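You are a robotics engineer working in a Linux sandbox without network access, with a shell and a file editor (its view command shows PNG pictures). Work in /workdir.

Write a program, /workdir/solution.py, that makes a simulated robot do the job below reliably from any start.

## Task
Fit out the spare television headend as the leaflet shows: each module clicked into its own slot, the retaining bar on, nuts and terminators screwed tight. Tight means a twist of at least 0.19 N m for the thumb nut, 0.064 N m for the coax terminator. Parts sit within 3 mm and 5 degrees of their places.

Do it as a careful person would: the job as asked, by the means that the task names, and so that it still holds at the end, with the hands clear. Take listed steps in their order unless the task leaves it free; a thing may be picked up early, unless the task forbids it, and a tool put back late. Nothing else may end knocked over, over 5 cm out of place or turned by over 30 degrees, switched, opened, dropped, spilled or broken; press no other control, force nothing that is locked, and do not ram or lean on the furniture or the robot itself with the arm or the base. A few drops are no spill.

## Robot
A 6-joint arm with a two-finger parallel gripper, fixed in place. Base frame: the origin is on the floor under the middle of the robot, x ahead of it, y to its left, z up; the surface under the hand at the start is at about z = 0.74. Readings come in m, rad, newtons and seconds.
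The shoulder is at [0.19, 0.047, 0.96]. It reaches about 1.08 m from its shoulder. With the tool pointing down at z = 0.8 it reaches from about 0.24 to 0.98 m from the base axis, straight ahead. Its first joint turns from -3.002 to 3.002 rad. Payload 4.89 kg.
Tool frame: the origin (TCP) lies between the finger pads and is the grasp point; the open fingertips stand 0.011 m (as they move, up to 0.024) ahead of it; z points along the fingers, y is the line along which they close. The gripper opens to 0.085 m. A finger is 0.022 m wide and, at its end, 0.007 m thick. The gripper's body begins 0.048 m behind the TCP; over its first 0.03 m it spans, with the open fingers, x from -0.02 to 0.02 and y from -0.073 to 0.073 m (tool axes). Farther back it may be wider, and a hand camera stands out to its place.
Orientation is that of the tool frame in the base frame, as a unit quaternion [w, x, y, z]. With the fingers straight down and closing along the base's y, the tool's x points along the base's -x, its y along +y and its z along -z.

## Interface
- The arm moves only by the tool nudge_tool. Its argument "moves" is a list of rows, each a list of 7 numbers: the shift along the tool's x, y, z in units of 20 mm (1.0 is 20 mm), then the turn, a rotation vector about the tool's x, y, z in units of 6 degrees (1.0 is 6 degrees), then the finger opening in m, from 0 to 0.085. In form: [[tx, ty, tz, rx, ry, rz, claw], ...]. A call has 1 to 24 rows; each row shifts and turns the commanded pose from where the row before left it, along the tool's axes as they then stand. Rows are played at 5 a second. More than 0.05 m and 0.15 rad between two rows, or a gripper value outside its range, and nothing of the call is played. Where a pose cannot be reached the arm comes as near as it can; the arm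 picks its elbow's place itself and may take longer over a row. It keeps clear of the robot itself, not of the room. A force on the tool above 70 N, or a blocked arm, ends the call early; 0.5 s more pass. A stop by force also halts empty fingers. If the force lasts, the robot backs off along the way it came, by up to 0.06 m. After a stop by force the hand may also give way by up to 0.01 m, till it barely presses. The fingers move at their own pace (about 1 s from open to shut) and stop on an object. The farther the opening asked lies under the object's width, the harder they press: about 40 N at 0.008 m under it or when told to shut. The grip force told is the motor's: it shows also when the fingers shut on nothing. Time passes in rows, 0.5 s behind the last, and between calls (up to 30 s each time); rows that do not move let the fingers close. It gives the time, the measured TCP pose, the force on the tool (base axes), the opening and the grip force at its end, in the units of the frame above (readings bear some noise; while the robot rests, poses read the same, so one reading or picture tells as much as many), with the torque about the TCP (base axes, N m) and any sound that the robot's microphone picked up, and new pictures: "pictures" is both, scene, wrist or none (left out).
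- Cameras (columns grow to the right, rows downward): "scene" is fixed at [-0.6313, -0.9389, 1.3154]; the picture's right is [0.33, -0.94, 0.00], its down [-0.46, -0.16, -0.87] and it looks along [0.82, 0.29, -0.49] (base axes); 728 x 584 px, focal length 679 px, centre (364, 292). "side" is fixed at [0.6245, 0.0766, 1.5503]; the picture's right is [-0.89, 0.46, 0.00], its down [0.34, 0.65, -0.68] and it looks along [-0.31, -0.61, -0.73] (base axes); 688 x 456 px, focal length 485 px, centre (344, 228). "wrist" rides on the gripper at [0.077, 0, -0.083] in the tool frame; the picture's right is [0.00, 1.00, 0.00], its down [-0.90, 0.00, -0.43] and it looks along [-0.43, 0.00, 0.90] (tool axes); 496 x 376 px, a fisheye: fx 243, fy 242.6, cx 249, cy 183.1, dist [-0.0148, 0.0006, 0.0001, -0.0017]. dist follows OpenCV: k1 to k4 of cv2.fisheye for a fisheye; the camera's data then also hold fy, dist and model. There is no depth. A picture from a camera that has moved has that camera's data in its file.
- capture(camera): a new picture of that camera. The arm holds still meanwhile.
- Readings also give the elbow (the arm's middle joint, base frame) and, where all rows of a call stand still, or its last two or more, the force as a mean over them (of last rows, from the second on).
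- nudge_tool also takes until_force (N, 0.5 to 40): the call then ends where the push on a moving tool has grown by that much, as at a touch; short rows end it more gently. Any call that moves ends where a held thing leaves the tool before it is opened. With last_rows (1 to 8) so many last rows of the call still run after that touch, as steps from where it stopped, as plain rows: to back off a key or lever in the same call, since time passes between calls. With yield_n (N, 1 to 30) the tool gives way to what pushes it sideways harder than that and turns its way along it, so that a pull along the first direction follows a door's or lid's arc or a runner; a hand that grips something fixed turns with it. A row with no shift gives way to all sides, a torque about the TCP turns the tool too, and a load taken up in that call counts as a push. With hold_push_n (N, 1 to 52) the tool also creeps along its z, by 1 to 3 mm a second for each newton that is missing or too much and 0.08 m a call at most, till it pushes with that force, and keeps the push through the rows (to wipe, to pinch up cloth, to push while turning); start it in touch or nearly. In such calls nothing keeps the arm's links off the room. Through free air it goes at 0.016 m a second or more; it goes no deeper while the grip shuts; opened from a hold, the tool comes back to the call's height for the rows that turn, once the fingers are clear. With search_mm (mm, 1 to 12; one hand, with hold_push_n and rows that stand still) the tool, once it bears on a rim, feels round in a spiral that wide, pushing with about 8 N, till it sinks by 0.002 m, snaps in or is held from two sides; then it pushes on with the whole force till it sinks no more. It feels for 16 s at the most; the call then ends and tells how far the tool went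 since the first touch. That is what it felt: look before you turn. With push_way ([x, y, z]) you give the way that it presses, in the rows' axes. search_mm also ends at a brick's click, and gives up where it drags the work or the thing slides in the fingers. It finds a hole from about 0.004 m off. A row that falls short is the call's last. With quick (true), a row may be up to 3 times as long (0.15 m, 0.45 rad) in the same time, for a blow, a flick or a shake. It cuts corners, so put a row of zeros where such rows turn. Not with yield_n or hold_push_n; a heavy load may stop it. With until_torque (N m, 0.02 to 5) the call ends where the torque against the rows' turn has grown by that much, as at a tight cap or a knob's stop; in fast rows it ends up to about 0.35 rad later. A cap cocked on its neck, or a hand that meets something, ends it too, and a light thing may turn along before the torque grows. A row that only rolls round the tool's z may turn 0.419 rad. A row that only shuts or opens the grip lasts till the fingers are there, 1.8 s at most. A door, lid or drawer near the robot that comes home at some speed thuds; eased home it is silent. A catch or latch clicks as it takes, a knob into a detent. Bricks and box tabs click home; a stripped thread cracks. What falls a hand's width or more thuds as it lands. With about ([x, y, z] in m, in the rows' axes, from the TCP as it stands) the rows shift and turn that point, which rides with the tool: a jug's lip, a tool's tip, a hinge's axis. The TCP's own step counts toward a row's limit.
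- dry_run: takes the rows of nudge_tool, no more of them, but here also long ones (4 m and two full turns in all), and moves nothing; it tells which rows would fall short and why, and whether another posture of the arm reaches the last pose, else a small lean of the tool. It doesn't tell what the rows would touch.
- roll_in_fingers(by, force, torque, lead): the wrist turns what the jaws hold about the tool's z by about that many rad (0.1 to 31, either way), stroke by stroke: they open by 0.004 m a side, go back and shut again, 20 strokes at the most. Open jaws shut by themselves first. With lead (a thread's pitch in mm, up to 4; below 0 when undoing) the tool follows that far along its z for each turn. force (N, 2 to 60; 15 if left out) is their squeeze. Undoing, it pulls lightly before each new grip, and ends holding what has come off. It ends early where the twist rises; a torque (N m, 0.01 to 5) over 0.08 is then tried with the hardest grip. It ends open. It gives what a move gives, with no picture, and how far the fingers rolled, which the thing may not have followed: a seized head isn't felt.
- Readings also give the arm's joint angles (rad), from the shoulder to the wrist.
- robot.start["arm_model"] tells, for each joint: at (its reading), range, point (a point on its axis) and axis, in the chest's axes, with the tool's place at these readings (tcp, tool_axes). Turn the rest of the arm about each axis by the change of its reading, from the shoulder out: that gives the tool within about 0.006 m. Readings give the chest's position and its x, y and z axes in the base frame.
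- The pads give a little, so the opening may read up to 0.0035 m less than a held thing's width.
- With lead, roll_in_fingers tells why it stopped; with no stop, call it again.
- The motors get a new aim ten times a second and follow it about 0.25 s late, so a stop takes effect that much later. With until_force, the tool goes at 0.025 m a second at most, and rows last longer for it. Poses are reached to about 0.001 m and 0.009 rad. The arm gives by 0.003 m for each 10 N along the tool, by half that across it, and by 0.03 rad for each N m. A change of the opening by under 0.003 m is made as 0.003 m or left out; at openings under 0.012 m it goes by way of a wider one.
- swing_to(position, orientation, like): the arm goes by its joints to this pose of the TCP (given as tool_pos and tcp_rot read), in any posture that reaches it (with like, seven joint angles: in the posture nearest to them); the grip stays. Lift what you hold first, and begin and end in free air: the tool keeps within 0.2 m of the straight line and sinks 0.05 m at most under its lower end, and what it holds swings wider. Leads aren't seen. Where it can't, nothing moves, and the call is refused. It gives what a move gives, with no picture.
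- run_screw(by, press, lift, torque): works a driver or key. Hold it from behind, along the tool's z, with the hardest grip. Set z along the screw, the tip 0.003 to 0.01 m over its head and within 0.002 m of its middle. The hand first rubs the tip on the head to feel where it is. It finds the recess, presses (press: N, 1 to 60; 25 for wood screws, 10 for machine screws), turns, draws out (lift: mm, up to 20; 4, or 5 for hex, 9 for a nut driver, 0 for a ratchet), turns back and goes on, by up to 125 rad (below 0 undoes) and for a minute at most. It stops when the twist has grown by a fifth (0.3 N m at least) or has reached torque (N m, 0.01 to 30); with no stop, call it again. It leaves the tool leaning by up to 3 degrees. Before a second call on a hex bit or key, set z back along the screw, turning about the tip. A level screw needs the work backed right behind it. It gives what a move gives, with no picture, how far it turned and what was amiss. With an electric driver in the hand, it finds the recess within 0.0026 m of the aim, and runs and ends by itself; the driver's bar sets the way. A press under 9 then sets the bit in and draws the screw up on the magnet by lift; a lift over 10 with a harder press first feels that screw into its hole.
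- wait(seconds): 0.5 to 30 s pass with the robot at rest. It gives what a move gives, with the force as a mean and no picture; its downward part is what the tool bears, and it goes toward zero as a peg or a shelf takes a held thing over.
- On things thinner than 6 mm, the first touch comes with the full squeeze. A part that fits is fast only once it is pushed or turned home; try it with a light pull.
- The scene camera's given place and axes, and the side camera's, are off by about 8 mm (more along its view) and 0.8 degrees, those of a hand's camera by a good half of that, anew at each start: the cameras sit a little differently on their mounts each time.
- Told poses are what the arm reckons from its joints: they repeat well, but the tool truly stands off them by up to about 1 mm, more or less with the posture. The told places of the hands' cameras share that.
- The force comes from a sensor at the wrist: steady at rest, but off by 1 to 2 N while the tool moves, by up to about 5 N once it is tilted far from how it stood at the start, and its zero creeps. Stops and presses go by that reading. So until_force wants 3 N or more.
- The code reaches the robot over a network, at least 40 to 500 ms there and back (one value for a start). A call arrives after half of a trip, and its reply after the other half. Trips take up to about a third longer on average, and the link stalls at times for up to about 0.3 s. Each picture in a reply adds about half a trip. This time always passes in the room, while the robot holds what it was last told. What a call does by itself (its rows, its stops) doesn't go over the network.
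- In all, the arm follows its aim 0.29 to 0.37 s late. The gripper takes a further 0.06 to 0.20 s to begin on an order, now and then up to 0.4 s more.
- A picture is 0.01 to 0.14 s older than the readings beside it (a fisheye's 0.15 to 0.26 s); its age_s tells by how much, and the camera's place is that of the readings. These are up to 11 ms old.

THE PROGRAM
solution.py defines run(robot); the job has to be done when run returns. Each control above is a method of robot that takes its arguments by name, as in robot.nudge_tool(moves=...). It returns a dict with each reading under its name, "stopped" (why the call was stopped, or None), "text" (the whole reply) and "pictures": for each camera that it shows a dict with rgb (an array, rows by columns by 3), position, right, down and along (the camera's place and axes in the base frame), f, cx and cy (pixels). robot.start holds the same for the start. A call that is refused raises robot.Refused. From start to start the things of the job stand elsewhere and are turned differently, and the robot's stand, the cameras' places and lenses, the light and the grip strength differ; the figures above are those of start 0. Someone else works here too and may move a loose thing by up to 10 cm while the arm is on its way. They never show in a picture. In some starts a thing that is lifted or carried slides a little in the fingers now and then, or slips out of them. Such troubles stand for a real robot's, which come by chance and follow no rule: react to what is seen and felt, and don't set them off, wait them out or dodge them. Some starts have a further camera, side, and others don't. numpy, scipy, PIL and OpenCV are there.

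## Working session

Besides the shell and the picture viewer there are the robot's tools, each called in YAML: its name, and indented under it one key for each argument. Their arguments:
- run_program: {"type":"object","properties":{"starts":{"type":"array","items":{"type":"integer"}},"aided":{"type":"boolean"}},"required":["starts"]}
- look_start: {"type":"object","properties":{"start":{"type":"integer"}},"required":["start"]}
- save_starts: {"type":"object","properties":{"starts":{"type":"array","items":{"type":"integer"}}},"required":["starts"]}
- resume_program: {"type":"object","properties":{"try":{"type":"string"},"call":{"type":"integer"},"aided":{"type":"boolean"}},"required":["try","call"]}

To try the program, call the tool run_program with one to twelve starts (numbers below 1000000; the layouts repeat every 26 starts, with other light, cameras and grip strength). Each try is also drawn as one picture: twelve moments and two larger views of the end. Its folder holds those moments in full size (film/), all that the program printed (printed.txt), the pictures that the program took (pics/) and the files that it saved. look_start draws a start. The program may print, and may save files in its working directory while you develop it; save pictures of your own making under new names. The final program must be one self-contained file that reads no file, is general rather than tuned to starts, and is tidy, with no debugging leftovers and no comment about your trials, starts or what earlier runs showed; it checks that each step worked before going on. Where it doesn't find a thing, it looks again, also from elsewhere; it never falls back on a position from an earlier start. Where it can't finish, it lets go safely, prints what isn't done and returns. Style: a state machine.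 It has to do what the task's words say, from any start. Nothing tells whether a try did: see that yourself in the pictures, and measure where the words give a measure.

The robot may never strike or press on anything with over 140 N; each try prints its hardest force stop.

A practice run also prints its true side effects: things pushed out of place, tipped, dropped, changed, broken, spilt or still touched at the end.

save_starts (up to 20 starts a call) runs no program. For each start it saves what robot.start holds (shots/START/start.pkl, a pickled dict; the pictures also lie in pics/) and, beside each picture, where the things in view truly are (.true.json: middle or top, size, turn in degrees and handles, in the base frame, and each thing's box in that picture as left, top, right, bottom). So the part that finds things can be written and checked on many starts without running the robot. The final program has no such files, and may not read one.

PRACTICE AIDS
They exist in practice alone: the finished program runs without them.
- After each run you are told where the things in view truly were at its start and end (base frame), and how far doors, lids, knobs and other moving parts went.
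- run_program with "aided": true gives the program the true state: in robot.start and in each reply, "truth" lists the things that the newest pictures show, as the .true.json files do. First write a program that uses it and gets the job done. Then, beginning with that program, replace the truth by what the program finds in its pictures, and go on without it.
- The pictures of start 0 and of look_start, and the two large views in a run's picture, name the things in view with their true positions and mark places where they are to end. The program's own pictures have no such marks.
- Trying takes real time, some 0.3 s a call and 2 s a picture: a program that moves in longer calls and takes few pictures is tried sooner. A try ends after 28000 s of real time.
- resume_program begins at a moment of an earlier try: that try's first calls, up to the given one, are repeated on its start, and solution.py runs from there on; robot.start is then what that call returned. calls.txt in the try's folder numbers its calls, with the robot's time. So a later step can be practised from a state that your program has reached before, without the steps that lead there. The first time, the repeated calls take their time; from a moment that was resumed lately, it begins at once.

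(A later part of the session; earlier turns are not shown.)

```bash
cd /workdir; cat src/f4_scene.py
```

```text
from f3_search import *  # BUILD-DROP


# --------------------------------------------------------------------------------------------
# What is known of the table and the things on it
# --------------------------------------------------------------------------------------------
class Thing:
    """A part has a `seat` in the chassis's frame; up to `proud` over that it is on its way in, and `hover` over it clear."""

    def __init__(self, name, kind, seat=None, proud=0.03, hover=0.117, thread=None):
        self.name, self.kind, self.shape = name, kind, kind.shape
        self.seat, self.proud, self.hover, self.thread = seat, proud, hover, thread
        self.is_module = seat is not None and len(kind.shape.grooves) > 0
        self.pose = None  # while it is unknown, or in the hand
        self.done = False
        self.setbacks = self.moves = 0

    @property
    def centre(self):
        return apply(self.pose, self.shape.centre)


Thread = collections.namedtuple("Thread", "pitch torque top")  # mm, N m, and the height of the stud or port in mm


def parts_list():
    """The parts in the leaflet's order."""
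    def at(x, y=0, z=PLATE):
        return shift(x * MM, y * MM, z * MM)

    def card(colour, x):
        return Thing(f"{colour} card", module_kind(22, "light" if colour == "white" else colour, (IN_POCKET - BODY - 8) * MM), at(x))

    nut = cap_kind(Shape(cylinder(25, (5, 17), bevel=0.7), cylinder(14, (0, 5.5))), "dark", [UP, -UP, X])
    terminator = cap_kind(Shape(cylinder(14.5, (0, 20), bevel=1.1)), "brass", [UP, -UP, X])
    return [Thing("power module", module_kind(44, "light"), at(-136)),
            card("orange", -99), card("blue", -73), card("white", -47), card("green", -21), card("purple", 5), card("yellow", 31),
            Thing("blank filler", module_kind(22, "dark", plug=False), at(57)),
            Thing("fan module", module_kind(34, "teal"), at(89)),
            Thing("retaining bar", bar_kind(), at(np.mean(STUDS), STUD_Y, WASHER_TOP + BAR_HEIGHT / 2), 0.007, 0.036),
            *[Thing(f"{side} thumb nut", nut, at(x, STUD_Y, WASHER_TOP + BAR_HEIGHT), 0.011, 0.022, Thread(1.0, 0.25, STUD_TOP))
              for side, x in zip(("left", "right"), STUDS)],
            *[Thing(f"{side} terminator", terminator, at(PORT_X, y, 95), 0.011, 0.022, Thread(0.8, 0.09, PORT_TOP))
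              for side, y in zip(("front", "rear"), PORTS)]]


Fit = collections.namedtuple("Fit", "merit pose")  # the merit runs from 0 to 1
SURE, FAIR = 0.72, 0.55
HOLE = 0.5  # the contrast, as a logarithm, that tells a hole from a closed face


def best_fit(*fits):
    return max(fits, key=lambda fit: fit.merit)


class Scene:
    def __init__(self):
        half_turn = [rot_z(np.pi)]
        self.table = 0.74
        self.chassis = Thing("chassis", Kind(chassis_shape(), "red frame", twins=half_turn))
        self.easel = Thing("leaflet", Kind(easel_shape(), "light"))
        self.card_stand = Thing("card stand", Kind(Shape(box(180, 220, (0, 36))), "wood", turns=half_turn))
        self.module_stand = Thing("module stand", Kind(Shape(box(131, 110, (0, 36))), "wood", turns=half_turn))
        self.holders = [self.chassis, self.card_stand, self.module_stand]
        self.parts = parts_list()
        self.bar = next(part for part in self.parts if part.name.endswith("bar"))
        self.things = [*self.holders, self.easel, *self.parts]
        self.rim = np.zeros((0, 3))  # the lines that bound the table top
        self.floor = self.bare = None  # a grid over the table, and the distance of each of its points from clutter or an edge
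        self.limits = [(Shape(box(3000, 3000, (0, 275))), shift(z=self.table))]  # what the arm stays out of, besides the things
        self.clutter = []
        self.rng = np.random.default_rng(0)

    def placed(self, *without):
        return [(thing.shape, thing.pose) for thing in self.things if thing.pose is not None and thing not in without]

    def space(self, kinematics, *without):
        clutter = [(shape, T) for shape, T in self.clutter
                   if all(part.pose is None or np.linalg.norm((part.centre - T[:3, 3])[:2]) > part.shape.radius + 0.03 for part in self.parts)]
        return Space(kinematics, self.table, self.placed(*without) + self.limits + clutter)

    def seat(self, part):
        return self.chassis.pose @ part.seat

    def put_chassis(self, T):
        self.chassis.pose = T
        for part in self.parts:
            if part.done:
                part.pose = self.seat(part)

    # ---- finding things ----

    def sighting(self, thing, view):
        """Yellow counts as alike to brass, and the leaflet, with its pictures of the parts, as alike to everything."""
        others = [other for other in self.things if other is not thing and other.pose is not None]
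        colours = thing.kind.colour, thing.kind.colour.replace("brass", "yellow")
        alike = [(other.shape, other.pose) for other in others if other.kind.colour in colours or other is self.easel]
        return Sighting(view, thing.kind.colour, self.placed(thing), alike)

    def views_of(self, thing, point, views, count=5):
        """The views that show the surroundings of a point best."""
        points = point + 0.5 * (thing.shape.bounds - thing.shape.centre) * (1, 1, 0)
        shown = [np.mean(view.sees(points) & (sight(view.eye, points, self.placed(thing), 0) > 0.95)) for view in views]
        worth = [share / (0.2 + np.linalg.norm(view.eye - point)) for share, view in zip(shown, views)]
        return [views[i] for i in np.argsort(worth)[::-1][:count] if shown[i] > 0.2]

    def sunk(self, thing, T, *without):
        """How deep a thing would reach into the table or into others."""
        points = apply(T, thing.kind.facets[0])
        room = Solids(self.placed(thing, *without) + [(PEDESTAL, np.eye(4))]).room(np.column_stack([points, 0 * points[:, 0]]))
        return -min(room, points[:, 2].min() - self.table)

    def refine(self, thing, poses, sightings, spread=(4, 4, 0.4, 0.3, 0.3, 4), loyalty=0.0):
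        """Fits the edges, from the likeliest of the poses and of their twins, which have to be better by `loyalty`."""
        if not sightings:
            return Fit(0.0, poses[0])
        kind, views, given = thing.kind, [s.view for s in sightings], len(poses)
        poses = np.array([*poses, *[kind.flipped(T, turn) for T in poses for turn in kind.twins if loyalty < 1]])
        handicap = loyalty * (np.arange(len(poses)) >= given)
        scores = rating(kind, sightings, poses) * (1 - 2 * handicap)
        fits = []
        for i in kind.unlike(poses, scores, 3, 0.1 * kind.girth):
            if scores[i] >= 0.8 * scores.max():
                T, support = fit_edges(thing.shape, poses[i], views, self.placed(thing), spread, reaches=(5, 3, 2, 1.5, 1.2))
                if thing.seat is not None and self.sunk(thing, T, *(self.holders if T[2, 2] > 0.9 else ())) > 4.5 * MM:
                    support /= 2
                fits.append(Fit(np.sqrt(support * likeness(kind, sightings, [T])[0]) - handicap[i], T))
        return best_fit(*fits)

    def patches(self, kind, sightings, floor, tossed, count):
        """The likeliest patches of a kind's colour over a floor grid; for a `tossed` thing also on top of others."""
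        heights = np.arange(0.008, 0.18, 0.012) if tossed else np.unique([round(apply(T, kind.shape.centre)[2], 3) for T in kind.found_as])
        on_table = np.all(floor[..., :2] @ self.rim[:, :2].T + self.rim[:, 2] < 0.04 - kind.girth / 2, axis=-1)
        return itertools.islice(patches_of_colour(kind, list(sightings), floor, heights, on_table), count)

    def likely_spots(self, part, views):
        """Places that deserve a closer look for a lost part."""
        sightings, spots = [self.sighting(part, view) for view in views], []
        for tossed in (False, True):
            for cloud, odds in self.patches(part.kind, sightings, self.floor, tossed, 5):
                if all(np.linalg.norm((odds @ cloud - spot)[:2]) > 0.1 for spot in spots):
                    spots.append(odds @ cloud)
                    yield spots[-1]

    def find(self, thing, views, floor, tossed=False):
        """The best fit of a thing to the patches of its colour."""
        kind, rng, centre = thing.kind, self.rng, thing.shape.centre
        sightings = {view: self.sighting(thing, view) for view in views}
        best = Fit(0.0, None)
        for cloud, odds in self.patches(kind, sightings.values(), floor, tossed, 4):
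            near = [sightings[view] for view in self.views_of(thing, odds @ cloud, views)]
            if len(near) < 2:
                continue
            count = 110 * int(kind.shape.radius / kind.girth + 3)
            centres = rng.choice(cloud, count, p=odds) + rng.normal(size=(count, 3)) * CELL / 2
            rests = np.array(kind.found_as)[rng.integers(len(kind.found_as), size=count)]
            seeds = nudged(rests, centre, centres * (1, 1, 0) + self.table * UP, rng.uniform(-np.pi, np.pi, (count, 1)) * UP)
            poses = climb(kind, near, seeds, SLIDING, rng)
            best = best_fit(best, self.refine(thing, poses, near))
            if best.merit < SURE and thing.seat is not None:
                turns = rng.normal(size=(count, 3)) * rng.random((count, 1)) ** 2
                tumbled = nudged(seeds, centre, centres - seeds[:, :3] @ np.r_[centre, 1], turns)
                fit = self.refine(thing, climb(kind, near, np.vstack([poses, tumbled]), TUMBLING, rng), near, (4, 4, 4, 5, 5, 5))
                best = best_fit(best, Fit(fit.merit - 0.04, fit.pose))
            if best.merit > (FAIR if thing.seat is None else 0.65):
                break
        trace_fit("find", thing, best, views, self)  # BUILD-DROP
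        return best

    def seek(self, thing, views, floor, least=FAIR, tossed=False):
        """Tells whether the thing was found, and notes its pose if so."""
        fit = self.find(thing, views, floor, tossed)
        if fit.merit > least:
            thing.pose = fit.pose
        return fit.merit > least

    def seek_near(self, part, views, spot):
        """The same for a part that was lost over a spot: it may have fallen into its seat."""
        if np.linalg.norm((self.seat(part)[:2, 3] - spot[:2])) < 0.04:
            seats = [shift(z=rise) @ self.seat(part) for rise in (0.002, 0.007)]
            fit = self.refine(part, seats, [self.sighting(part, view) for view in views], (1, 1, 3, 1, 1, 1))
            trace_fit("at seat", part, fit, views, self)  # BUILD-DROP
            if fit.merit > 0.6:
                part.pose = fit.pose
                return True
        return self.seek(part, views, grid(shift(*spot), 0.25, 0.25), tossed=True)

    def refresh(self, spot, views, without):
        """Measures again the loose things around a spot, or all of them."""
        for thing in [self.card_stand, self.module_stand, *self.parts]:
            if thing is not without and thing.pose is not None and not thing.done:
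                near = self.views_of(thing, thing.centre, views, 3)
                if len(near) > 1 and (spot is None or np.linalg.norm((thing.centre - spot)[:2]) < 0.12 + thing.shape.radius):
                    self.follow(thing, near)

    def is_placed(self, part):
        """Tells whether a part stands in its slot, on the studs or on its thread, home or not."""
        seat = self.seat(part)
        rise = np.clip((part.centre - apply(seat, part.shape.centre))[2], 0, part.proud)
        return part.kind.differ(shift(z=-rise) @ part.pose, seat) < 4.5 * MM

    def follow(self, thing, views):
        """Measures a thing where it was, or else seeks it near by. Tells whether it was found."""
        spread = (4, 4, 1.5, 2, 2, 4) if thing.seat is not None else (4, 4, 0.4, 0.3, 0.3, 4)
        fit = self.refine(thing, [thing.pose], [self.sighting(thing, view) for view in views], spread, 0.06 * thing.is_module)
        trace_fit("follow", thing, fit, views, self)  # BUILD-DROP
        if fit.merit < SURE:
            reach = 0.12 + thing.shape.radius
            other = self.find(thing, views, grid(shift(*thing.centre[:2], self.table), reach, reach), tossed=thing.setbacks > 0)
            fit = best_fit(fit, Fit(other.merit - 0.03, other.pose))
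        if fit.merit > FAIR:
            thing.pose = fit.pose
        return fit.merit > FAIR

    def in_stand(self, part):
        return part.name.endswith("card") and not part.done and part.pose is not None and part.pose[2, 2] > 0.9 and not self.is_placed(part)

    def find_cards(self, views):
        """Tells the cards in the stand's pockets apart by the colour of their tops. They all face one way."""
        cards = [part for part in self.parts if part.name.endswith("card") and part.pose is None]
        pockets = [self.card_stand.pose @ shift(x * MM, y * MM, IN_POCKET * MM) for x, y in POCKETS]
        top = np.array([(0, y, FLANGE) for y in (-40, -30, -20, 37)] + [(0, y, HANDLE_TOP) for y in (-3, 0, 3)]) * MM
        for card in cards:
            shares = glow([Sighting(view, card.kind.colour) for view in views], np.array([apply(T, top) for T in pockets])).mean(axis=1)
            card.pose = pockets[shares.argmax()] if shares.max() > 0.3 else None
        sightings = {card: [self.sighting(card, view) for view in views] for card in cards if card.pose is not None}
        ways = [[self.refine(card, [card.pose @ rot_z(turn)], sightings[card], loyalty=1) for card in sightings] for turn in (0, np.pi)]
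        note("  ways", [[round(float(fit.merit), 2) for fit in fits] for fits in ways])  # BUILD-DROP
        for card, fit in zip(sightings, max(ways, key=lambda fits: sum(fit.merit for fit in fits))):
            trace_fit("pocket", card, fit, views, self)  # BUILD-DROP
            card.pose = fit.pose if fit.merit > 0.45 else None
        self.follow(self.card_stand, views)

    def square_up(self, views, mount_spread=None):
        """Fits the chassis by the rim of its red, and tells its ends apart: the plate is closed at the end of the ports."""
        level = shift(*self.chassis.pose[:2, 3], self.table) @ rot_z(yaw_of(self.chassis.pose))
        T, _ = fit_edges(self.chassis.shape, level, views, [], (20, 20, 0.01, 0.01, 0.01, 5), reaches=(25, 16, 10, 6, 4),
                         mount_spread=mount_spread, edges=red_rim)
        plate = np.array([(x, y, PLATE) for x in (115, 122, 129) for y in (-20, 0, 20)]) * MM
        sightings = [Sighting(view, "red") for view in views]
        self.put_chassis(max(T, T @ rot_z(np.pi), key=lambda T: glow(sightings, apply(T, plate)).mean()))

    def calibrate(self, views, height_spread):
        """Fits the chassis, the table's height and the camera's seat on the hand together. Tells whether that worked."""
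        chassis = self.chassis
        level = shift(z=self.table - chassis.pose[2, 3]) @ chassis.pose
        T, support = fit_edges(chassis.shape, level, views, [], (10, 10, height_spread, 0.01, 0.01, 3),
                               reaches=(5, 4, 3, 3, 2, 2, 1.5, 1.2), mount_spread=(4, 4, 4, 1, 1, 1))
        trace_fit("calibrate", chassis, Fit(support, T), views, self)  # BUILD-DROP
        if support > 0.66:
            self.put_chassis(T)
            self.table = T[2, 3]
        else:
            views[0].camera.correction = np.eye(4)
        return support > 0.66

    def sight_chassis(self, view, load):
        """The chassis's pose as one close view shows it, past the placed shapes of the load; None if it is not there."""
        chassis, others = self.chassis, self.placed(self.chassis) + load
        if len(outline_in(view, chassis.shape, chassis.pose, others)[0]) < 60:
            return chassis.pose
        T, support = fit_edges(chassis.shape, chassis.pose, [view], others, (1, 1, 0.1, 0.01, 0.01, 0.3), reaches=(4, 3, 2, 1.5, 1.2))
        trace_fit("sight", chassis, Fit(support, T), [view], self)  # BUILD-DROP
        return T if support > 0.55 and chassis.kind.differ(T, chassis.pose) < 3 * MM else None

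    def polish(self, part, views):
        """Fits a part's pose once more; one that rests may only slide and turn on its support."""
        level = part.kind.settled(part.pose, self.table)
        T, spread = (part.pose, (2, 2, 1, 1, 1, 2)) if level is None else (level, (2, 2, 0.02, 0.02, 0.02, 2))
        part.pose = fit_edges(part.shape, T, views, self.placed(part), spread, reaches=(2.5, 2, 1.5, 1.2))[0]
        trace_fit("polish" if level is None else "level", part, Fit(1, part.pose), views, self)  # BUILD-DROP

    def confirm(self, part, view):
        """Tells whether one view shows the part where it is thought to be."""
        T, support = fit_edges(part.shape, part.pose, [view], self.placed(part), (2, 2, 0.5, 0.5, 0.5, 2), reaches=(5, 3, 2, 1.5))
        fit = Fit(np.sqrt(support * likeness(part.kind, [self.sighting(part, view)], [T])[0]), T)
        trace_fit("confirm", part, fit, [view], self)  # BUILD-DROP
        return fit.merit > 0.45 and part.kind.differ(T, part.pose) < 6 * MM

    def hole_contrast(self, part, T, views):
        """How much darker than its rim a hole at the origin of T looks, from -z; None if no view shows it."""
        angles = np.arange(12) * 30 * DEG
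        ring = np.column_stack([np.cos(angles), np.sin(angles), 0 * angles])
        hole, rim = apply(T, MM * ring), apply(T, ring * 5.8 * MM)
        contrasts = []
        for view in views:
            if -T[:3, 2] @ unit(view.eye - T[:3, 3]) > 0.45 and view.sees(rim).all() and sight(view.eye, hole, self.placed(part), 0).min() > 0.98:
                bright = np.log(sample(view.picture, view.project(np.array([rim, hole]))) + 6.0).mean(axis=-1)
                contrasts.append(np.median(bright[0]) - np.median(bright[1]))
        return np.mean(contrasts) if contrasts else None

    def align(self, bar, views):
        """Shifts the bar along itself until its holes lie on the dark spots of the pictures."""
        top = bar.pose @ rot_x(np.pi * (bar.pose[2, 2] > 0)) @ shift(z=-BAR_HEIGHT / 2 * MM)
        slides = np.arange(-14, 14.1, 0.5) * MM
        dark = np.sum([[max((self.hole_contrast(bar, top @ shift(slide + end * np.ptp(STUDS) / 2 * MM), views) or 0) - HOLE, 0)
                        for slide in slides] for end in (-1, 1)], axis=0)
        note(f"  holes {dark.max():.2f} {np.average(slides, weights=dark + 1e-9) * 1e3:.1f}")  # BUILD-DROP
        if dark.any():
            bar.pose = bar.pose @ shift(np.average(slides, weights=dark * (abs(slides - slides[dark.argmax()]) < 5 * MM)))

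    def orient(self, cap, views):
        """Tells the open end of a nut or terminator by its dark hole. Tells whether either end was seen."""
        flipped = cap.kind.flipped(cap.pose, cap.kind.twins[0])
        here, there = self.hole_contrast(cap, cap.pose, views), self.hole_contrast(cap, flipped, views)
        note(f"  hole {here} {there}")  # BUILD-DROP
        if (HOLE if here is None else here) < (HOLE if there is None else there):
            cap.pose = flipped
        return here is not None or there is not None

    def in_fingers(self, part, view, expected):
        """The pose of a held part in the tool's frame, measured in one view; it may have slid and swung between the pads."""
        kind, pads = part.kind, view.tool @ shift(z=finger_reach(view.opening) - 0.01)
        start = inv(pads) @ view.tool @ expected
        swings = [0] + [way * angle for angle in (3, 6, 9, 12, 16, 20, 25, 30, 35, 40, 46, 52, 60, 70) for way in (-1, 1)]
        slips = np.array(list(itertools.product(swings, (0, -3, 3, -6, 6, -9, 9), (0, -3, 3, 6, 9))))
        seeds = np.array([pads @ pose((x * MM, 0, z * MM), (0, swing * DEG, 0)) @ start for swing, x, z in slips])
        odds = 1 - 0.003 * np.abs(slips[:, 0]) - 0.008 * np.hypot(slips[:, 1], slips[:, 2])
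        scores = odds * rating(kind, [Sighting(view, kind.colour)], seeds)
        fits = []
        for i in [0, *kind.unlike(seeds, scores, 10, 4 * MM)]:
            T, support = fit_edges(part.shape, seeds[i], [view], [], (2, 1, 2, 0.3, 2, 0.3), view.tool, reaches=(5, 3, 2, 1.5))
            slide, swing = gap(inv(pads) @ T @ inv(start), np.eye(4))
            odds = np.exp((0.4 if kind.round else 0.08) * (i == 0) - 20 * slide - 0.06 * swing)
            extent = len(np.unique(outline_in(view, part.shape, T, [])[1] // 8, axis=0))
            fits.append((support * odds * extent ** 0.25, Fit(support, T)))
        fit = max(fits, key=lambda pair: pair[0])[1]
        trace_fit("held", part, fit, [view], self, expected=view.tool @ expected)  # BUILD-DROP
        return inv(view.tool) @ fit.pose if fit.merit > 0.35 else expected

    # ---- the table top ----

    def map_table(self, views):
        """Finds the table's far edge and the leaflet, by where the table shows bare."""
        plane = self.chassis.pose
        self.floor = grid(plane, 0.85, 0.6)
        shown = [sample(view.shows("table") * view.open, view.project(self.floor)) for view in views]
        bare = cv2.morphologyEx(np.uint8(np.max(shown, axis=0) > 0.6), cv2.MORPH_OPEN, np.ones((3, 3), np.uint8))
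        _, labels, sizes, _ = cv2.connectedComponentsWithStats(bare)
        top = np.argwhere(labels == 1 + sizes[1:, cv2.CC_STAT_AREA].argmax())[:, ::-1].astype(np.int32)
        self.top = cv2.fillConvexPoly(np.zeros_like(bare), cv2.convexHull(top), 1) > 0
        self.rim = ConvexHull(self.floor[self.top][:, :2]).equations
        far = apply(inv(plane), self.floor[self.top])[:, 1].max() / MM
        self.limits = [(Shape(box(4000, (far, far + 900), (0, 1500))), plane), (Shape(box(3000, 3000, (0, 125))), plane)]

        half = self.easel.shape.high[0]
        inner = [(x, y, 0) for x in np.linspace(-1, 1, 15) * (half - 0.008) for y in (0.008, 0.03, 0.08)]
        outer = [(x, y, 0) for x in np.linspace(-half, half, 15) for y in (-0.008, -0.03)]
        outer += [(side * (half + x), y, 0) for side in (-1, 1) for x in (0.008, 0.03) for y in (0.01, 0.04, 0.07)]
        blurred = cv2.GaussianBlur(np.float32(bare), (0, 0), 1)
        best = Fit(0.0, None)
        for turn in np.arange(-60, 61, 2) * DEG:
            kernel = np.zeros((121, 121), np.float32)
            for points, sign in ((inner, -1), (outer, 1)):
                x, y, _ = np.round(apply(rot_z(turn), points) / CELL).astype(int).T + 60
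                kernel[y, x] = sign / len(points)
            match = cv2.filter2D(blurred, -1, kernel, borderType=cv2.BORDER_CONSTANT) * self.top
            peak = np.unravel_index(match.argmax(), match.shape)
            best = best_fit(best, Fit(match[peak], shift(*self.floor[peak]) @ rot_z(yaw_of(plane) + turn)))
        trace_fit("footprint", self.easel, best, views, self)  # BUILD-DROP
        if best.merit > FAIR:
            self.easel.pose = fit_edges(self.easel.shape, best.pose, views, self.placed(self.easel), (4, 4, 0.4, 0.1, 0.1, 1))[0]

    def map_clutter(self, views):
        """Marks what stands on the table besides the known things."""
        sightings = [Sighting(view, "table", self.placed()) for view in views]
        seen, bare = np.sum([s.at(apply(s.back, self.floor + 2 * MM * UP)) for s in sightings], axis=0)
        clutter = cv2.morphologyEx(np.uint8((seen > 0.5) & (bare < 0.3) & self.top), cv2.MORPH_OPEN, np.ones((5, 5), np.uint8))
        self.bare = CELL * cv2.distanceTransform(np.uint8(self.top & (clutter == 0)), cv2.DIST_L2, 3)
        self.limits, self.clutter = self.limits[:1], []
        for outline in cv2.findContours(clutter, cv2.RETR_EXTERNAL, cv2.CHAIN_APPROX_SIMPLE)[0]:
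            middle, size, angle = cv2.minAreaRect(self.floor[outline[:, 0, 1], outline[:, 0, 0], :2].astype(np.float32))
            if min(size) > 0.035:
                self.clutter.append((Shape(box(size[0] / MM + 10, size[1] / MM + 10, (0, 130))), shift(*middle, self.table) @ rot_z(angle * DEG)))
```

```bash
cd /workdir; cat src/f3_search.py src/f2_kinds.py src/f1_edges.py
```

```text
from f2_kinds import *  # BUILD-DROP
from tracing import *  # BUILD-DROP


# --------------------------------------------------------------------------------------------
# Rough poses, from a kind's colour and silhouette
# --------------------------------------------------------------------------------------------
CELL = 0.005


def grid(T, half_x, half_y):
    """Points of the plane z = 0 of a frame, a cell apart."""
    x, y = np.meshgrid(np.arange(-half_x, half_x, CELL), np.arange(-half_y, half_y, CELL))
    return apply(T, np.dstack([x, y, 0 * x]))


class Sighting:
    """Where one view shows a colour, and how far it sees before known things, or `alike` coloured ones, bar the way."""

    def __init__(self, view, colour, others=(), alike=()):
        rays = view.camera.rays[1::3, 1::3]
        ends = apply(view.pose, 3 * rays.reshape(-1, 3))
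        depth = 3 * sight(view.eye, ends, others, MM) * (sight(view.eye, ends, alike, 2.5 * MM) == 1)
        depth = cv2.resize(np.float32(depth).reshape(rays.shape[:2]), view.camera.size, interpolation=cv2.INTER_NEAREST)
        self.view, self.back = view, inv(view.pose)
        self.layers = np.dstack([view.shows(colour), view.open, depth])

    def at(self, points):
        """For points in the camera's frame: whether the view sees them, and whether it sees the colour there."""
        colour, free, depth = np.moveaxis(sample(self.layers, self.view.camera.project(points)), -1, 0)
        seen = free * (np.einsum("...i,...i", points, points) < (depth + 4 * MM) ** 2)
        return seen, seen * colour

    def areas(self, poses, facets):
        """For each pose of a surface: the area of its silhouette, of what is in sight, and of the colour in that."""
        points, normals = (np.float32(part) for part in facets)
        poses = np.float32(self.back @ poses)
        turn, origin = poses[:, :3, :3], poses[:, None, :3, 3]
        placed = points @ turn.transpose(0, 2, 1) + origin
        facing = -(np.sum(points * normals, axis=1) + (origin @ turn)[:, 0] @ normals.T)
        area = np.maximum(facing, 0) / np.sqrt(np.einsum("...i,...i", placed, placed))
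        return [np.sum(area * part, axis=1) for part in (1, *self.at(placed))]

    def edges(self, poses, creases):
        """For each pose of a shape: the length of its edges in sight, and of those that lie near the picture's."""
        points, steps, faces = (np.float32(part) for part in creases[:3])
        poses = np.float32(self.back @ poses)
        turn, origin = poses[:, :3, :3], poses[:, None, :3, 3]
        placed = points @ turn.transpose(0, 2, 1) + origin
        front = sum(np.sum(points * normals, axis=1) + (origin @ turn)[:, 0] @ normals.T < 0 for normals in faces.transpose(1, 0, 2))
        camera = self.view.camera
        pixels = camera.project(placed)
        du, dv = np.moveaxis(camera.project(placed + steps @ turn.transpose(0, 2, 1)) - pixels, -1, 0)
        length = np.sqrt(du * du + dv * dv) * ((front == 1) | ((front == 2) & ~creases[3])) * self.at(placed)[0]
        pixels[..., 1] += np.round(np.arctan2(dv, du) / (30 * DEG)) % 6 * camera.size[1]
        near = 1 / (1 + sample(self.view.edge_distances, pixels) / np.float32(8))
        return length.sum(axis=1), np.sum(length * near, axis=1)


def glow(sightings, points):
    """The share of the views that see the colour at each point."""
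    seen, coloured = sum((np.array(s.at(np.float32(apply(s.back, points)))) for s in sightings), np.zeros((2, *points.shape[:-1]), np.float32))
    return coloured / (seen + 0.3)


def likeness(kind, sightings, poses):
    """For each pose: the overlap of the silhouette and the colour near it, as a share of their union."""
    poses = np.asarray(poses)
    whole, seen, inside = np.sum([s.areas(poses, kind.facets) for s in sightings], axis=0)
    around = np.sum([s.areas(poses, kind.halo)[2] for s in sightings], axis=0)
    return inside / (seen + np.maximum(around - inside, 0) + 0.15 * (whole - seen) + 1e-12)


def rating(kind, sightings, poses):
    seen, near = np.sum([s.edges(poses, kind.creases) for s in sightings], axis=0)
    return np.sqrt(likeness(kind, sightings, poses) + 0.05) * near / (seen + 10)


def nudged(poses, centre, shifts, turns):
    """The poses, each shifted and turned about its centre."""
    out = poses.copy()
    out[:, :3, :3] = Rotation.from_rotvec(turns).as_matrix() @ poses[:, :3, :3]
    out[:, :3, 3] += (poses - out)[:, :3, :3] @ centre + shifts
    return out


SLIDING, TUMBLING = (1, 1, 0, 0, 0, 1), (1, 1, 1, 1, 1, 1)


def climb(kind, sightings, seeds, freedom, rng):
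    """Improves the likeliest seeds of each attitude by trial, with the given shifts and turns."""
    scores = np.concatenate([rating(kind, sightings, part) for part in np.array_split(seeds, len(seeds) // 200 + 1)])
    step = np.repeat([0.2 * kind.girth, 0.25 * kind.girth / kind.shape.radius], 3) * freedom
    rounds = 3 * sum(freedom) + 1
    for scale, count in zip(np.geomspace(1, 0.08, rounds), np.linspace(20, 6, rounds).astype(int)):
        best = kind.unlike(seeds, scores, count, 0.4 * kind.girth)
        seeds, scores = seeds[best], scores[best]
        moves = rng.normal(size=(12 * len(best), 6)) * step * scale * (rng.random((12 * len(best), 6)) < 0.7)
        trials = nudged(np.repeat(seeds, 12, axis=0), kind.shape.centre, moves[:, :3], moves[:, 3:])
        rated = rating(kind, sightings, trials).reshape(-1, 12)
        better = rated.max(axis=1) > scores
        seeds[better] = trials[12 * np.arange(len(best)) + rated.argmax(axis=1)][better]
        scores[better] = rated.max(axis=1)[better]
    return seeds


def patches_of_colour(kind, sightings, floor, heights, allowed=True):
    """Yields the clouds of points over the floor grid that may hold a thing's centre, the likeliest first."""
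    points = floor + np.reshape(heights, (-1, 1, 1, 1)) * UP
    layers = glow(sightings, points)
    size = kind.girth / CELL
    peaks = np.array([cv2.GaussianBlur(layer, (0, 0), 0.25 * size) - cv2.GaussianBlur(layer, (0, 0), 0.8 * size) for layer in layers]) * allowed
    while peaks.max() > 0.06:
        peak = np.unravel_index(peaks.argmax(), peaks.shape)
        distance = np.linalg.norm(points[..., :2] - points[peak][:2], axis=-1)
        near = (distance < kind.shape.radius + CELL) & (layers > 0.5 * layers[distance < 0.5 * kind.girth].max())
        yield points[near], layers[near] ** 3 / np.sum(layers[near] ** 3)
        peaks[distance < kind.girth + CELL] = 0
from f1_edges import *  # BUILD-DROP


# --------------------------------------------------------------------------------------------
# Kinds of things: how they look, how they rest and how the hand may hold them
# --------------------------------------------------------------------------------------------
class Grasp:
    """A hold on a part: where the fingertips close (mm), along which line, and which way they point."""

    def __init__(self, tip, closing, pointing, width, gape, cost, final):
        self.width, self.gape, self.cost, self.final = width * MM, gape * MM, cost, final
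        self.tool = frame(np.array(tip) * MM, closing, pointing) @ shift(z=-finger_reach(self.width))


class Kind:
    """`ups` are the ways that point up when it rests; `turns` leave it as it was, `twins` only nearly so."""

    def __init__(self, shape, colour, ups=(UP,), turns=(), twins=(), grasps=(), height=0.0):
        self.shape, self.colour, self.grasps, self.twins = shape, colour, grasps, twins
        self.turns, self.round = np.array([np.eye(4), *turns]), turns is SPINS
        self.rests = [self.resting(up) for up in ups]
        self.found_as = [shift(z=height) @ self.resting(UP)] * bool(height) + self.rests
        self.girth = np.median(shape.high - shape.low)
        self.facets, self.creases, self.skin = shape.facets(140), shape.creases(110), shape.surface(0.012)
        margin = max(min(0.4 * self.girth, 0.01), 0.12 * self.girth)
        self.halo = Shape(*[box(*(2 * (prism.half + margin) / MM), at=prism.middle) for prism in shape.prisms]).facets(140)

    def resting(self, up):
        axis = np.cross(up, UP)
        T = pose(rotvec=unit(axis if axis.any() else (1, 0, 0)) * np.arccos(unit(up)[2])) @ shift(*-self.shape.centre)
        return shift(z=-apply(T, self.shape.corners)[:, 2].min()) @ T

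    def settled(self, T, table):
        """The pose of rest that a measured pose stands for; None if it leans or lies on something else."""
        if self.round and abs(T[2, 2]) < 0.7:
            T = T @ rot_z(np.arctan2(T[2, 1], T[2, 0]))
        for rest in self.found_as:
            level = shift(*apply(T, self.shape.centre)[:2], table) @ rot_z(yaw_of(T @ inv(rest))) @ rest
            if self.differ(level, T) < 4.5 * MM:
                return level
        return None

    def differ(self, poses, T):
        """How far the corners move from each pose to another, turns that change nothing aside."""
        marks = np.column_stack([self.shape.bounds * (UP if self.round else 1), np.ones(8)]).T
        turned = T @ self.turns[:1 if self.round else None] @ marks
        return np.linalg.norm(np.asarray(poses)[..., None, :, :] @ marks - turned, axis=-2).max(axis=-1).min(axis=-1)

    def unlike(self, poses, scores, count, apart):
        """The numbers of the best poses that lie well apart."""
        left, best = np.argsort(-scores), []
        while len(left) and len(best) < count:
            best.append(left[0])
            left = left[self.differ(poses[left], poses[left[0]]) > apart]
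        return best

    def fit_for_seat(self, held):
        """A cap can only be screwed on if it is held on the tool's axis."""
        return not self.round or (-held[2, 2] > np.cos(7 * DEG) and np.linalg.norm(apply(held, self.shape.centre)[:2]) < 4 * MM)

    def flipped(self, T, turn):
        return T @ shift(*self.shape.centre) @ turn @ shift(*-self.shape.centre)


def slant(axis, degrees):
    """The way of fingers that point down the part's z, their hand leaning toward an axis."""
    return -np.cos(degrees * DEG) * UP - np.sin(degrees * DEG) * np.array(axis, float)


X, Y = np.eye(3)[:2]
SPINS = [rot_z(k * 30 * DEG) for k in range(1, 12)]


def module_kind(thick, colour, height=0.0, plug=True):
    """A module is held by its handle, or, on its way to a better hold, by its body."""
    grasps = []
    for way in (-1, 1):
        grasps.append(Grasp((0, HANDLE_Y, 7), way * Y, -UP, 36, 54, 0, True))
        for side in (-1, 1):
            for lean in (20, 35, 45, 55, 70, 90):
                tip = (-side * min(3, thick / 2 - 9.5), HANDLE_Y, 13.5 if lean < 80 else 17.5)
                end_on = way == side  # the camera then has a poorer view of the module in the fingers
                grasps.append(Grasp(tip, way * Y, slant(side * X, lean), 36, 54, abs(lean - 45) / 60 + 0.1 + 0.3 * end_on, lean < 60))
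            for lean in (-40, -20, 0, 20, 40):
                depth = side * max(thick / 2 - 20, 5 + 11 * np.sin(abs(lean) * DEG) - thick / 2)
                grasps.append(Grasp((depth, 0, -34 - lean / 4), way * Y, slant(side * X, 90 - lean), BODY, 85, abs(lean) / 60 + 0.3, False))
            for lean in (-55, -40, -20):
                depth = side * max(thick / 2 - 20, 5 + 11 * np.sin(abs(lean) * DEG) - thick / 2)
                pointing = -side * np.cos(lean * DEG) * X - np.sin(lean * DEG) * Y
                grasps.append(Grasp((depth, -17, (FLANGE - BODY) / 2), way * UP, pointing, BODY + FLANGE, 85, abs(lean) / 60 + 0.8, False))
        for lean in (0, -20, 20, -40, 40):
            grasps.append(Grasp((0, HANDLE_Y, 11), way * X, slant(Y, lean), 12, 28, abs(lean) / 60 + 0.6, True))
    return Kind(module_shape(thick, plug), colour, [(1, 0, 0.012), (-1, 0, 0.012)], twins=[rot_z(np.pi)], grasps=grasps, height=height)


def bar_kind():
    grasps = [Grasp((x, 0, -3.5 + 11 * np.sin(abs(lean) * DEG)), Y, slant(X, lean), 15, 34, abs(lean) / 40 + abs(x + 55) / 100, abs(x) < 60)
              for x in (-135, -95, -55, 0, 55, 95, 135) for lean in (0, -15, 15, -30, 30)]
    return Kind(Shape(box(319, 15, BAR_HEIGHT)), "light", turns=[rot_z(np.pi), rot_x(np.pi), rot_y(np.pi)], grasps=grasps)


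def cap_kind(shape, colour, ups):
    """A nut or a terminator: its thread opens at the origin, toward -z."""
    width, height = round(2 * shape.high[0] / MM), shape.high[2] / MM
    grasps = [Grasp((0, 0, 4.5), Y, -UP, width, width + 18, 0, True)]
    for way in (-1, 1):
        for lean in (15, 30, 45, 60, 75, 90, 105, 120, 135, 150, 165, 180):
            low = 11 * np.sin(lean * DEG) + 2.5
            tip = (max(-4, 11 * abs(np.cos(lean * DEG)) + 2.5 - width / 2), 0, np.interp(lean, (89, 91), (low, height - low)))
            grasps.append(Grasp(tip, way * Y, slant(X, lean), width, width + 18, 0.2 + abs(lean % 90 - 45) / 200, False))
        for depth in (-3, 0, 3):
            grasps.append(Grasp((depth, 0, height / 2), way * UP, -X, height, height + 18, 0.6 + depth / 20, False))
    return Kind(shape, colour, ups, SPINS, [rot_x(np.pi)], grasps)
from e_view import *  # BUILD-DROP


# --------------------------------------------------------------------------------------------
# Fine poses, from a shape's edges
# --------------------------------------------------------------------------------------------
def sight(eye, points, placed, grow):
    """The share of the way from the eye to each point that is free of the placed shapes."""
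    share = np.ones(len(points))
    rays = unit(points - eye)
    for shape, T in placed:
        back = inv(T)
        for prism in shape.prisms:
            offset = apply(T, prism.middle[:3, 3]) - eye
            along = np.maximum(rays @ offset, 0)
            near = offset @ offset - along ** 2 < (np.linalg.norm(prism.half) + grow) ** 2
            if near.any():
                share[near] = np.minimum(share[near], prism.entry(apply(back, eye), apply(back, points[near]), grow))
    return share


def outline_in(view, shape, T, others):
    """The points of the shape's edges that the view shows: in its own frame, as pixels, their normals, and which are grooves."""
    eye = apply(inv(T), view.eye)
    pixel = np.linalg.norm(eye - shape.centre) / view.camera.focal[0]
    points, along, _, _ = shape.edge_points(eye, *shape.outline(eye, 3 * pixel))
    grooves = shape.grooves[np.sum(unit(eye - shape.grooves[:, 0]) * shape.grooves[:, 2], axis=1) > pixel / (1.7 * MM)]
    grooves = grooves[sight(eye, grooves[:, 0] + MM * grooves[:, 2], [(shape, np.eye(4))], MM / 2) == 1]
    dark = np.repeat([False, True], [len(points), len(grooves)])
    points, along = np.vstack([points, grooves[:, 0]]), np.vstack([along, grooves[:, 1]])
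    world = apply(T, points)
    pixels = view.project(world)
    tangent = view.project(apply(T, points + along * pixel)) - pixels
    keep = view.sees(world) & (np.linalg.norm(tangent, axis=1) > 0.2)
    keep &= np.all((pixels > 4) & (pixels < view.camera.size - 5), axis=1)
    keep[keep] = sight(view.eye, world[keep] + 2 * MM * unit(view.eye - world[keep]), others, 0.5 * MM) == 1
    return points[keep], pixels[keep], unit(tangent[keep]) @ [[0, 1], [-1, 0]], dark[keep]


def nearest_edges(view, pixels, normals, dark, reach):
    """How far along each normal the picture has an edge, or a dark line, and how clear that is, from 0 to 1."""
    if len(pixels) == 0:
        return np.zeros(0), np.zeros(0)
    steps = np.arange(-reach - 2.5, reach + 2.51, 0.25)
    lines = pixels[:, None] + steps[:, None] * normals[:, None]
    beside = (normals @ [[0, 1], [-1, 0]])[:, None]
    profile = sample(view.rgb, np.array([lines - beside, lines, lines + beside]), cv2.INTER_CUBIC).mean(axis=0)
    slope = np.linalg.norm(profile[:, 10:-6] - profile[:, 6:-10], axis=2)
    trough = np.sum(np.minimum(profile[:, 16:], profile[:, :-16]) - profile[:, 8:-8], axis=2) * 0.7
    slope = cv2.GaussianBlur(np.where(dark[:, None], trough, slope), (7, 1), 1.5)
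    before, at, after, steps = slope[:, :-2], slope[:, 1:-1], slope[:, 2:], steps[9:-9]
    merit = np.where((at >= before) & (at > after), at * np.exp(-0.85 * (steps / reach) ** 2), 0)
    best = np.arange(len(pixels)), merit.argmax(axis=1)
    a, b, c = before[best], at[best], after[best]
    offset = steps[best[1]] + 0.125 * (a - c) / np.minimum(a - 2 * b + c, -1e-6)
    return np.clip(offset, -reach, reach), np.where(merit[best] > 0, np.clip((b - 5) / 15, 0, 1), 0)


def red_rim(view, pixels, normals, _, reach):
    """The same for the outermost of the pixels and the rim of the chassis's red, which no other edge is mistaken for."""
    if len(pixels) < 3:
        return np.zeros(len(pixels)), np.zeros(len(pixels))
    hull = cv2.convexHull(np.float32(pixels))
    outermost = np.array([cv2.pointPolygonTest(hull, pixel, True) < 1 for pixel in pixels.tolist()])
    lines = pixels[:, None] + np.linspace(-reach, reach, 41)[:, None] * normals[:, None]
    red = sample(view.shows("red frame"), lines)
    drop = red[:, 0] - red[:, -1]
    return np.sign(drop) * (2 * red.mean(axis=1) - 1) * reach, outermost * np.abs(drop) * sample(view.open, lines).min(axis=1)


def fit_edges(shape, T, views, others, spread, axes=None, reaches=(3, 2, 1.5, 1.2), mount_spread=None, edges=nearest_edges):
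    """Moves a pose until the shape's edges lie on those of the pictures.

    `spread` is how far the pose may plausibly shift (mm) and turn (degrees) along the frame `axes`.
    With `mount_spread` the camera's seat on the tool is corrected too.
    Returns the pose and the share of the edges that were found in place.
    """
    camera = views[0].camera
    axes = shift(*apply(T, shape.centre)) if axes is None else axes
    local, seat = inv(axes) @ T, camera.correction
    scale = np.array(list(spread) + list(mount_spread or [])) * np.resize([MM] * 3 + [DEG] * 3, 12 if mount_spread else 6)

    def poses(x):
        d = x * scale
        return axes @ pose(d[:3], d[3:6]) @ local, seat @ pose(d[6:9], d[9:]) if mount_spread else seat

    x, support = np.zeros(len(scale)), 0.0
    for reach in reaches:
        T, camera.correction = poses(x)
        seen = [(view, *outline_in(view, shape, T, others)) for view in views]
        offset, clear = map(np.concatenate, zip(*[edges(view, *outline, reach) for view, _, *outline in seen]))
        if len(offset) < 8:
            return T, 0.0

        def moved(x):
            T, correction = poses(x)
            return np.concatenate([np.sum((camera.project(apply(inv(view.told @ correction) @ T, points)) - pixels) * normals, axis=1)
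                                   for view, points, pixels, normals, _ in seen])

        J = np.column_stack([moved(x + 1e-3 * e) / 1e-3 for e in np.eye(len(x))])
        step = np.zeros(len(x))
        for _ in range(8):
            weight = clear / (1 + ((J @ step - offset) / (0.3 * reach)) ** 2) / reach
            step = np.linalg.solve(J.T @ (J * weight[:, None]) + np.eye(len(x)), J.T @ (weight * offset) - x)
        x = x + step
        support = np.mean(np.minimum(1, 3 * clear) * (np.abs(J @ step - offset) < 0.8))
    T, camera.correction = poses(x)
    return T, support
```

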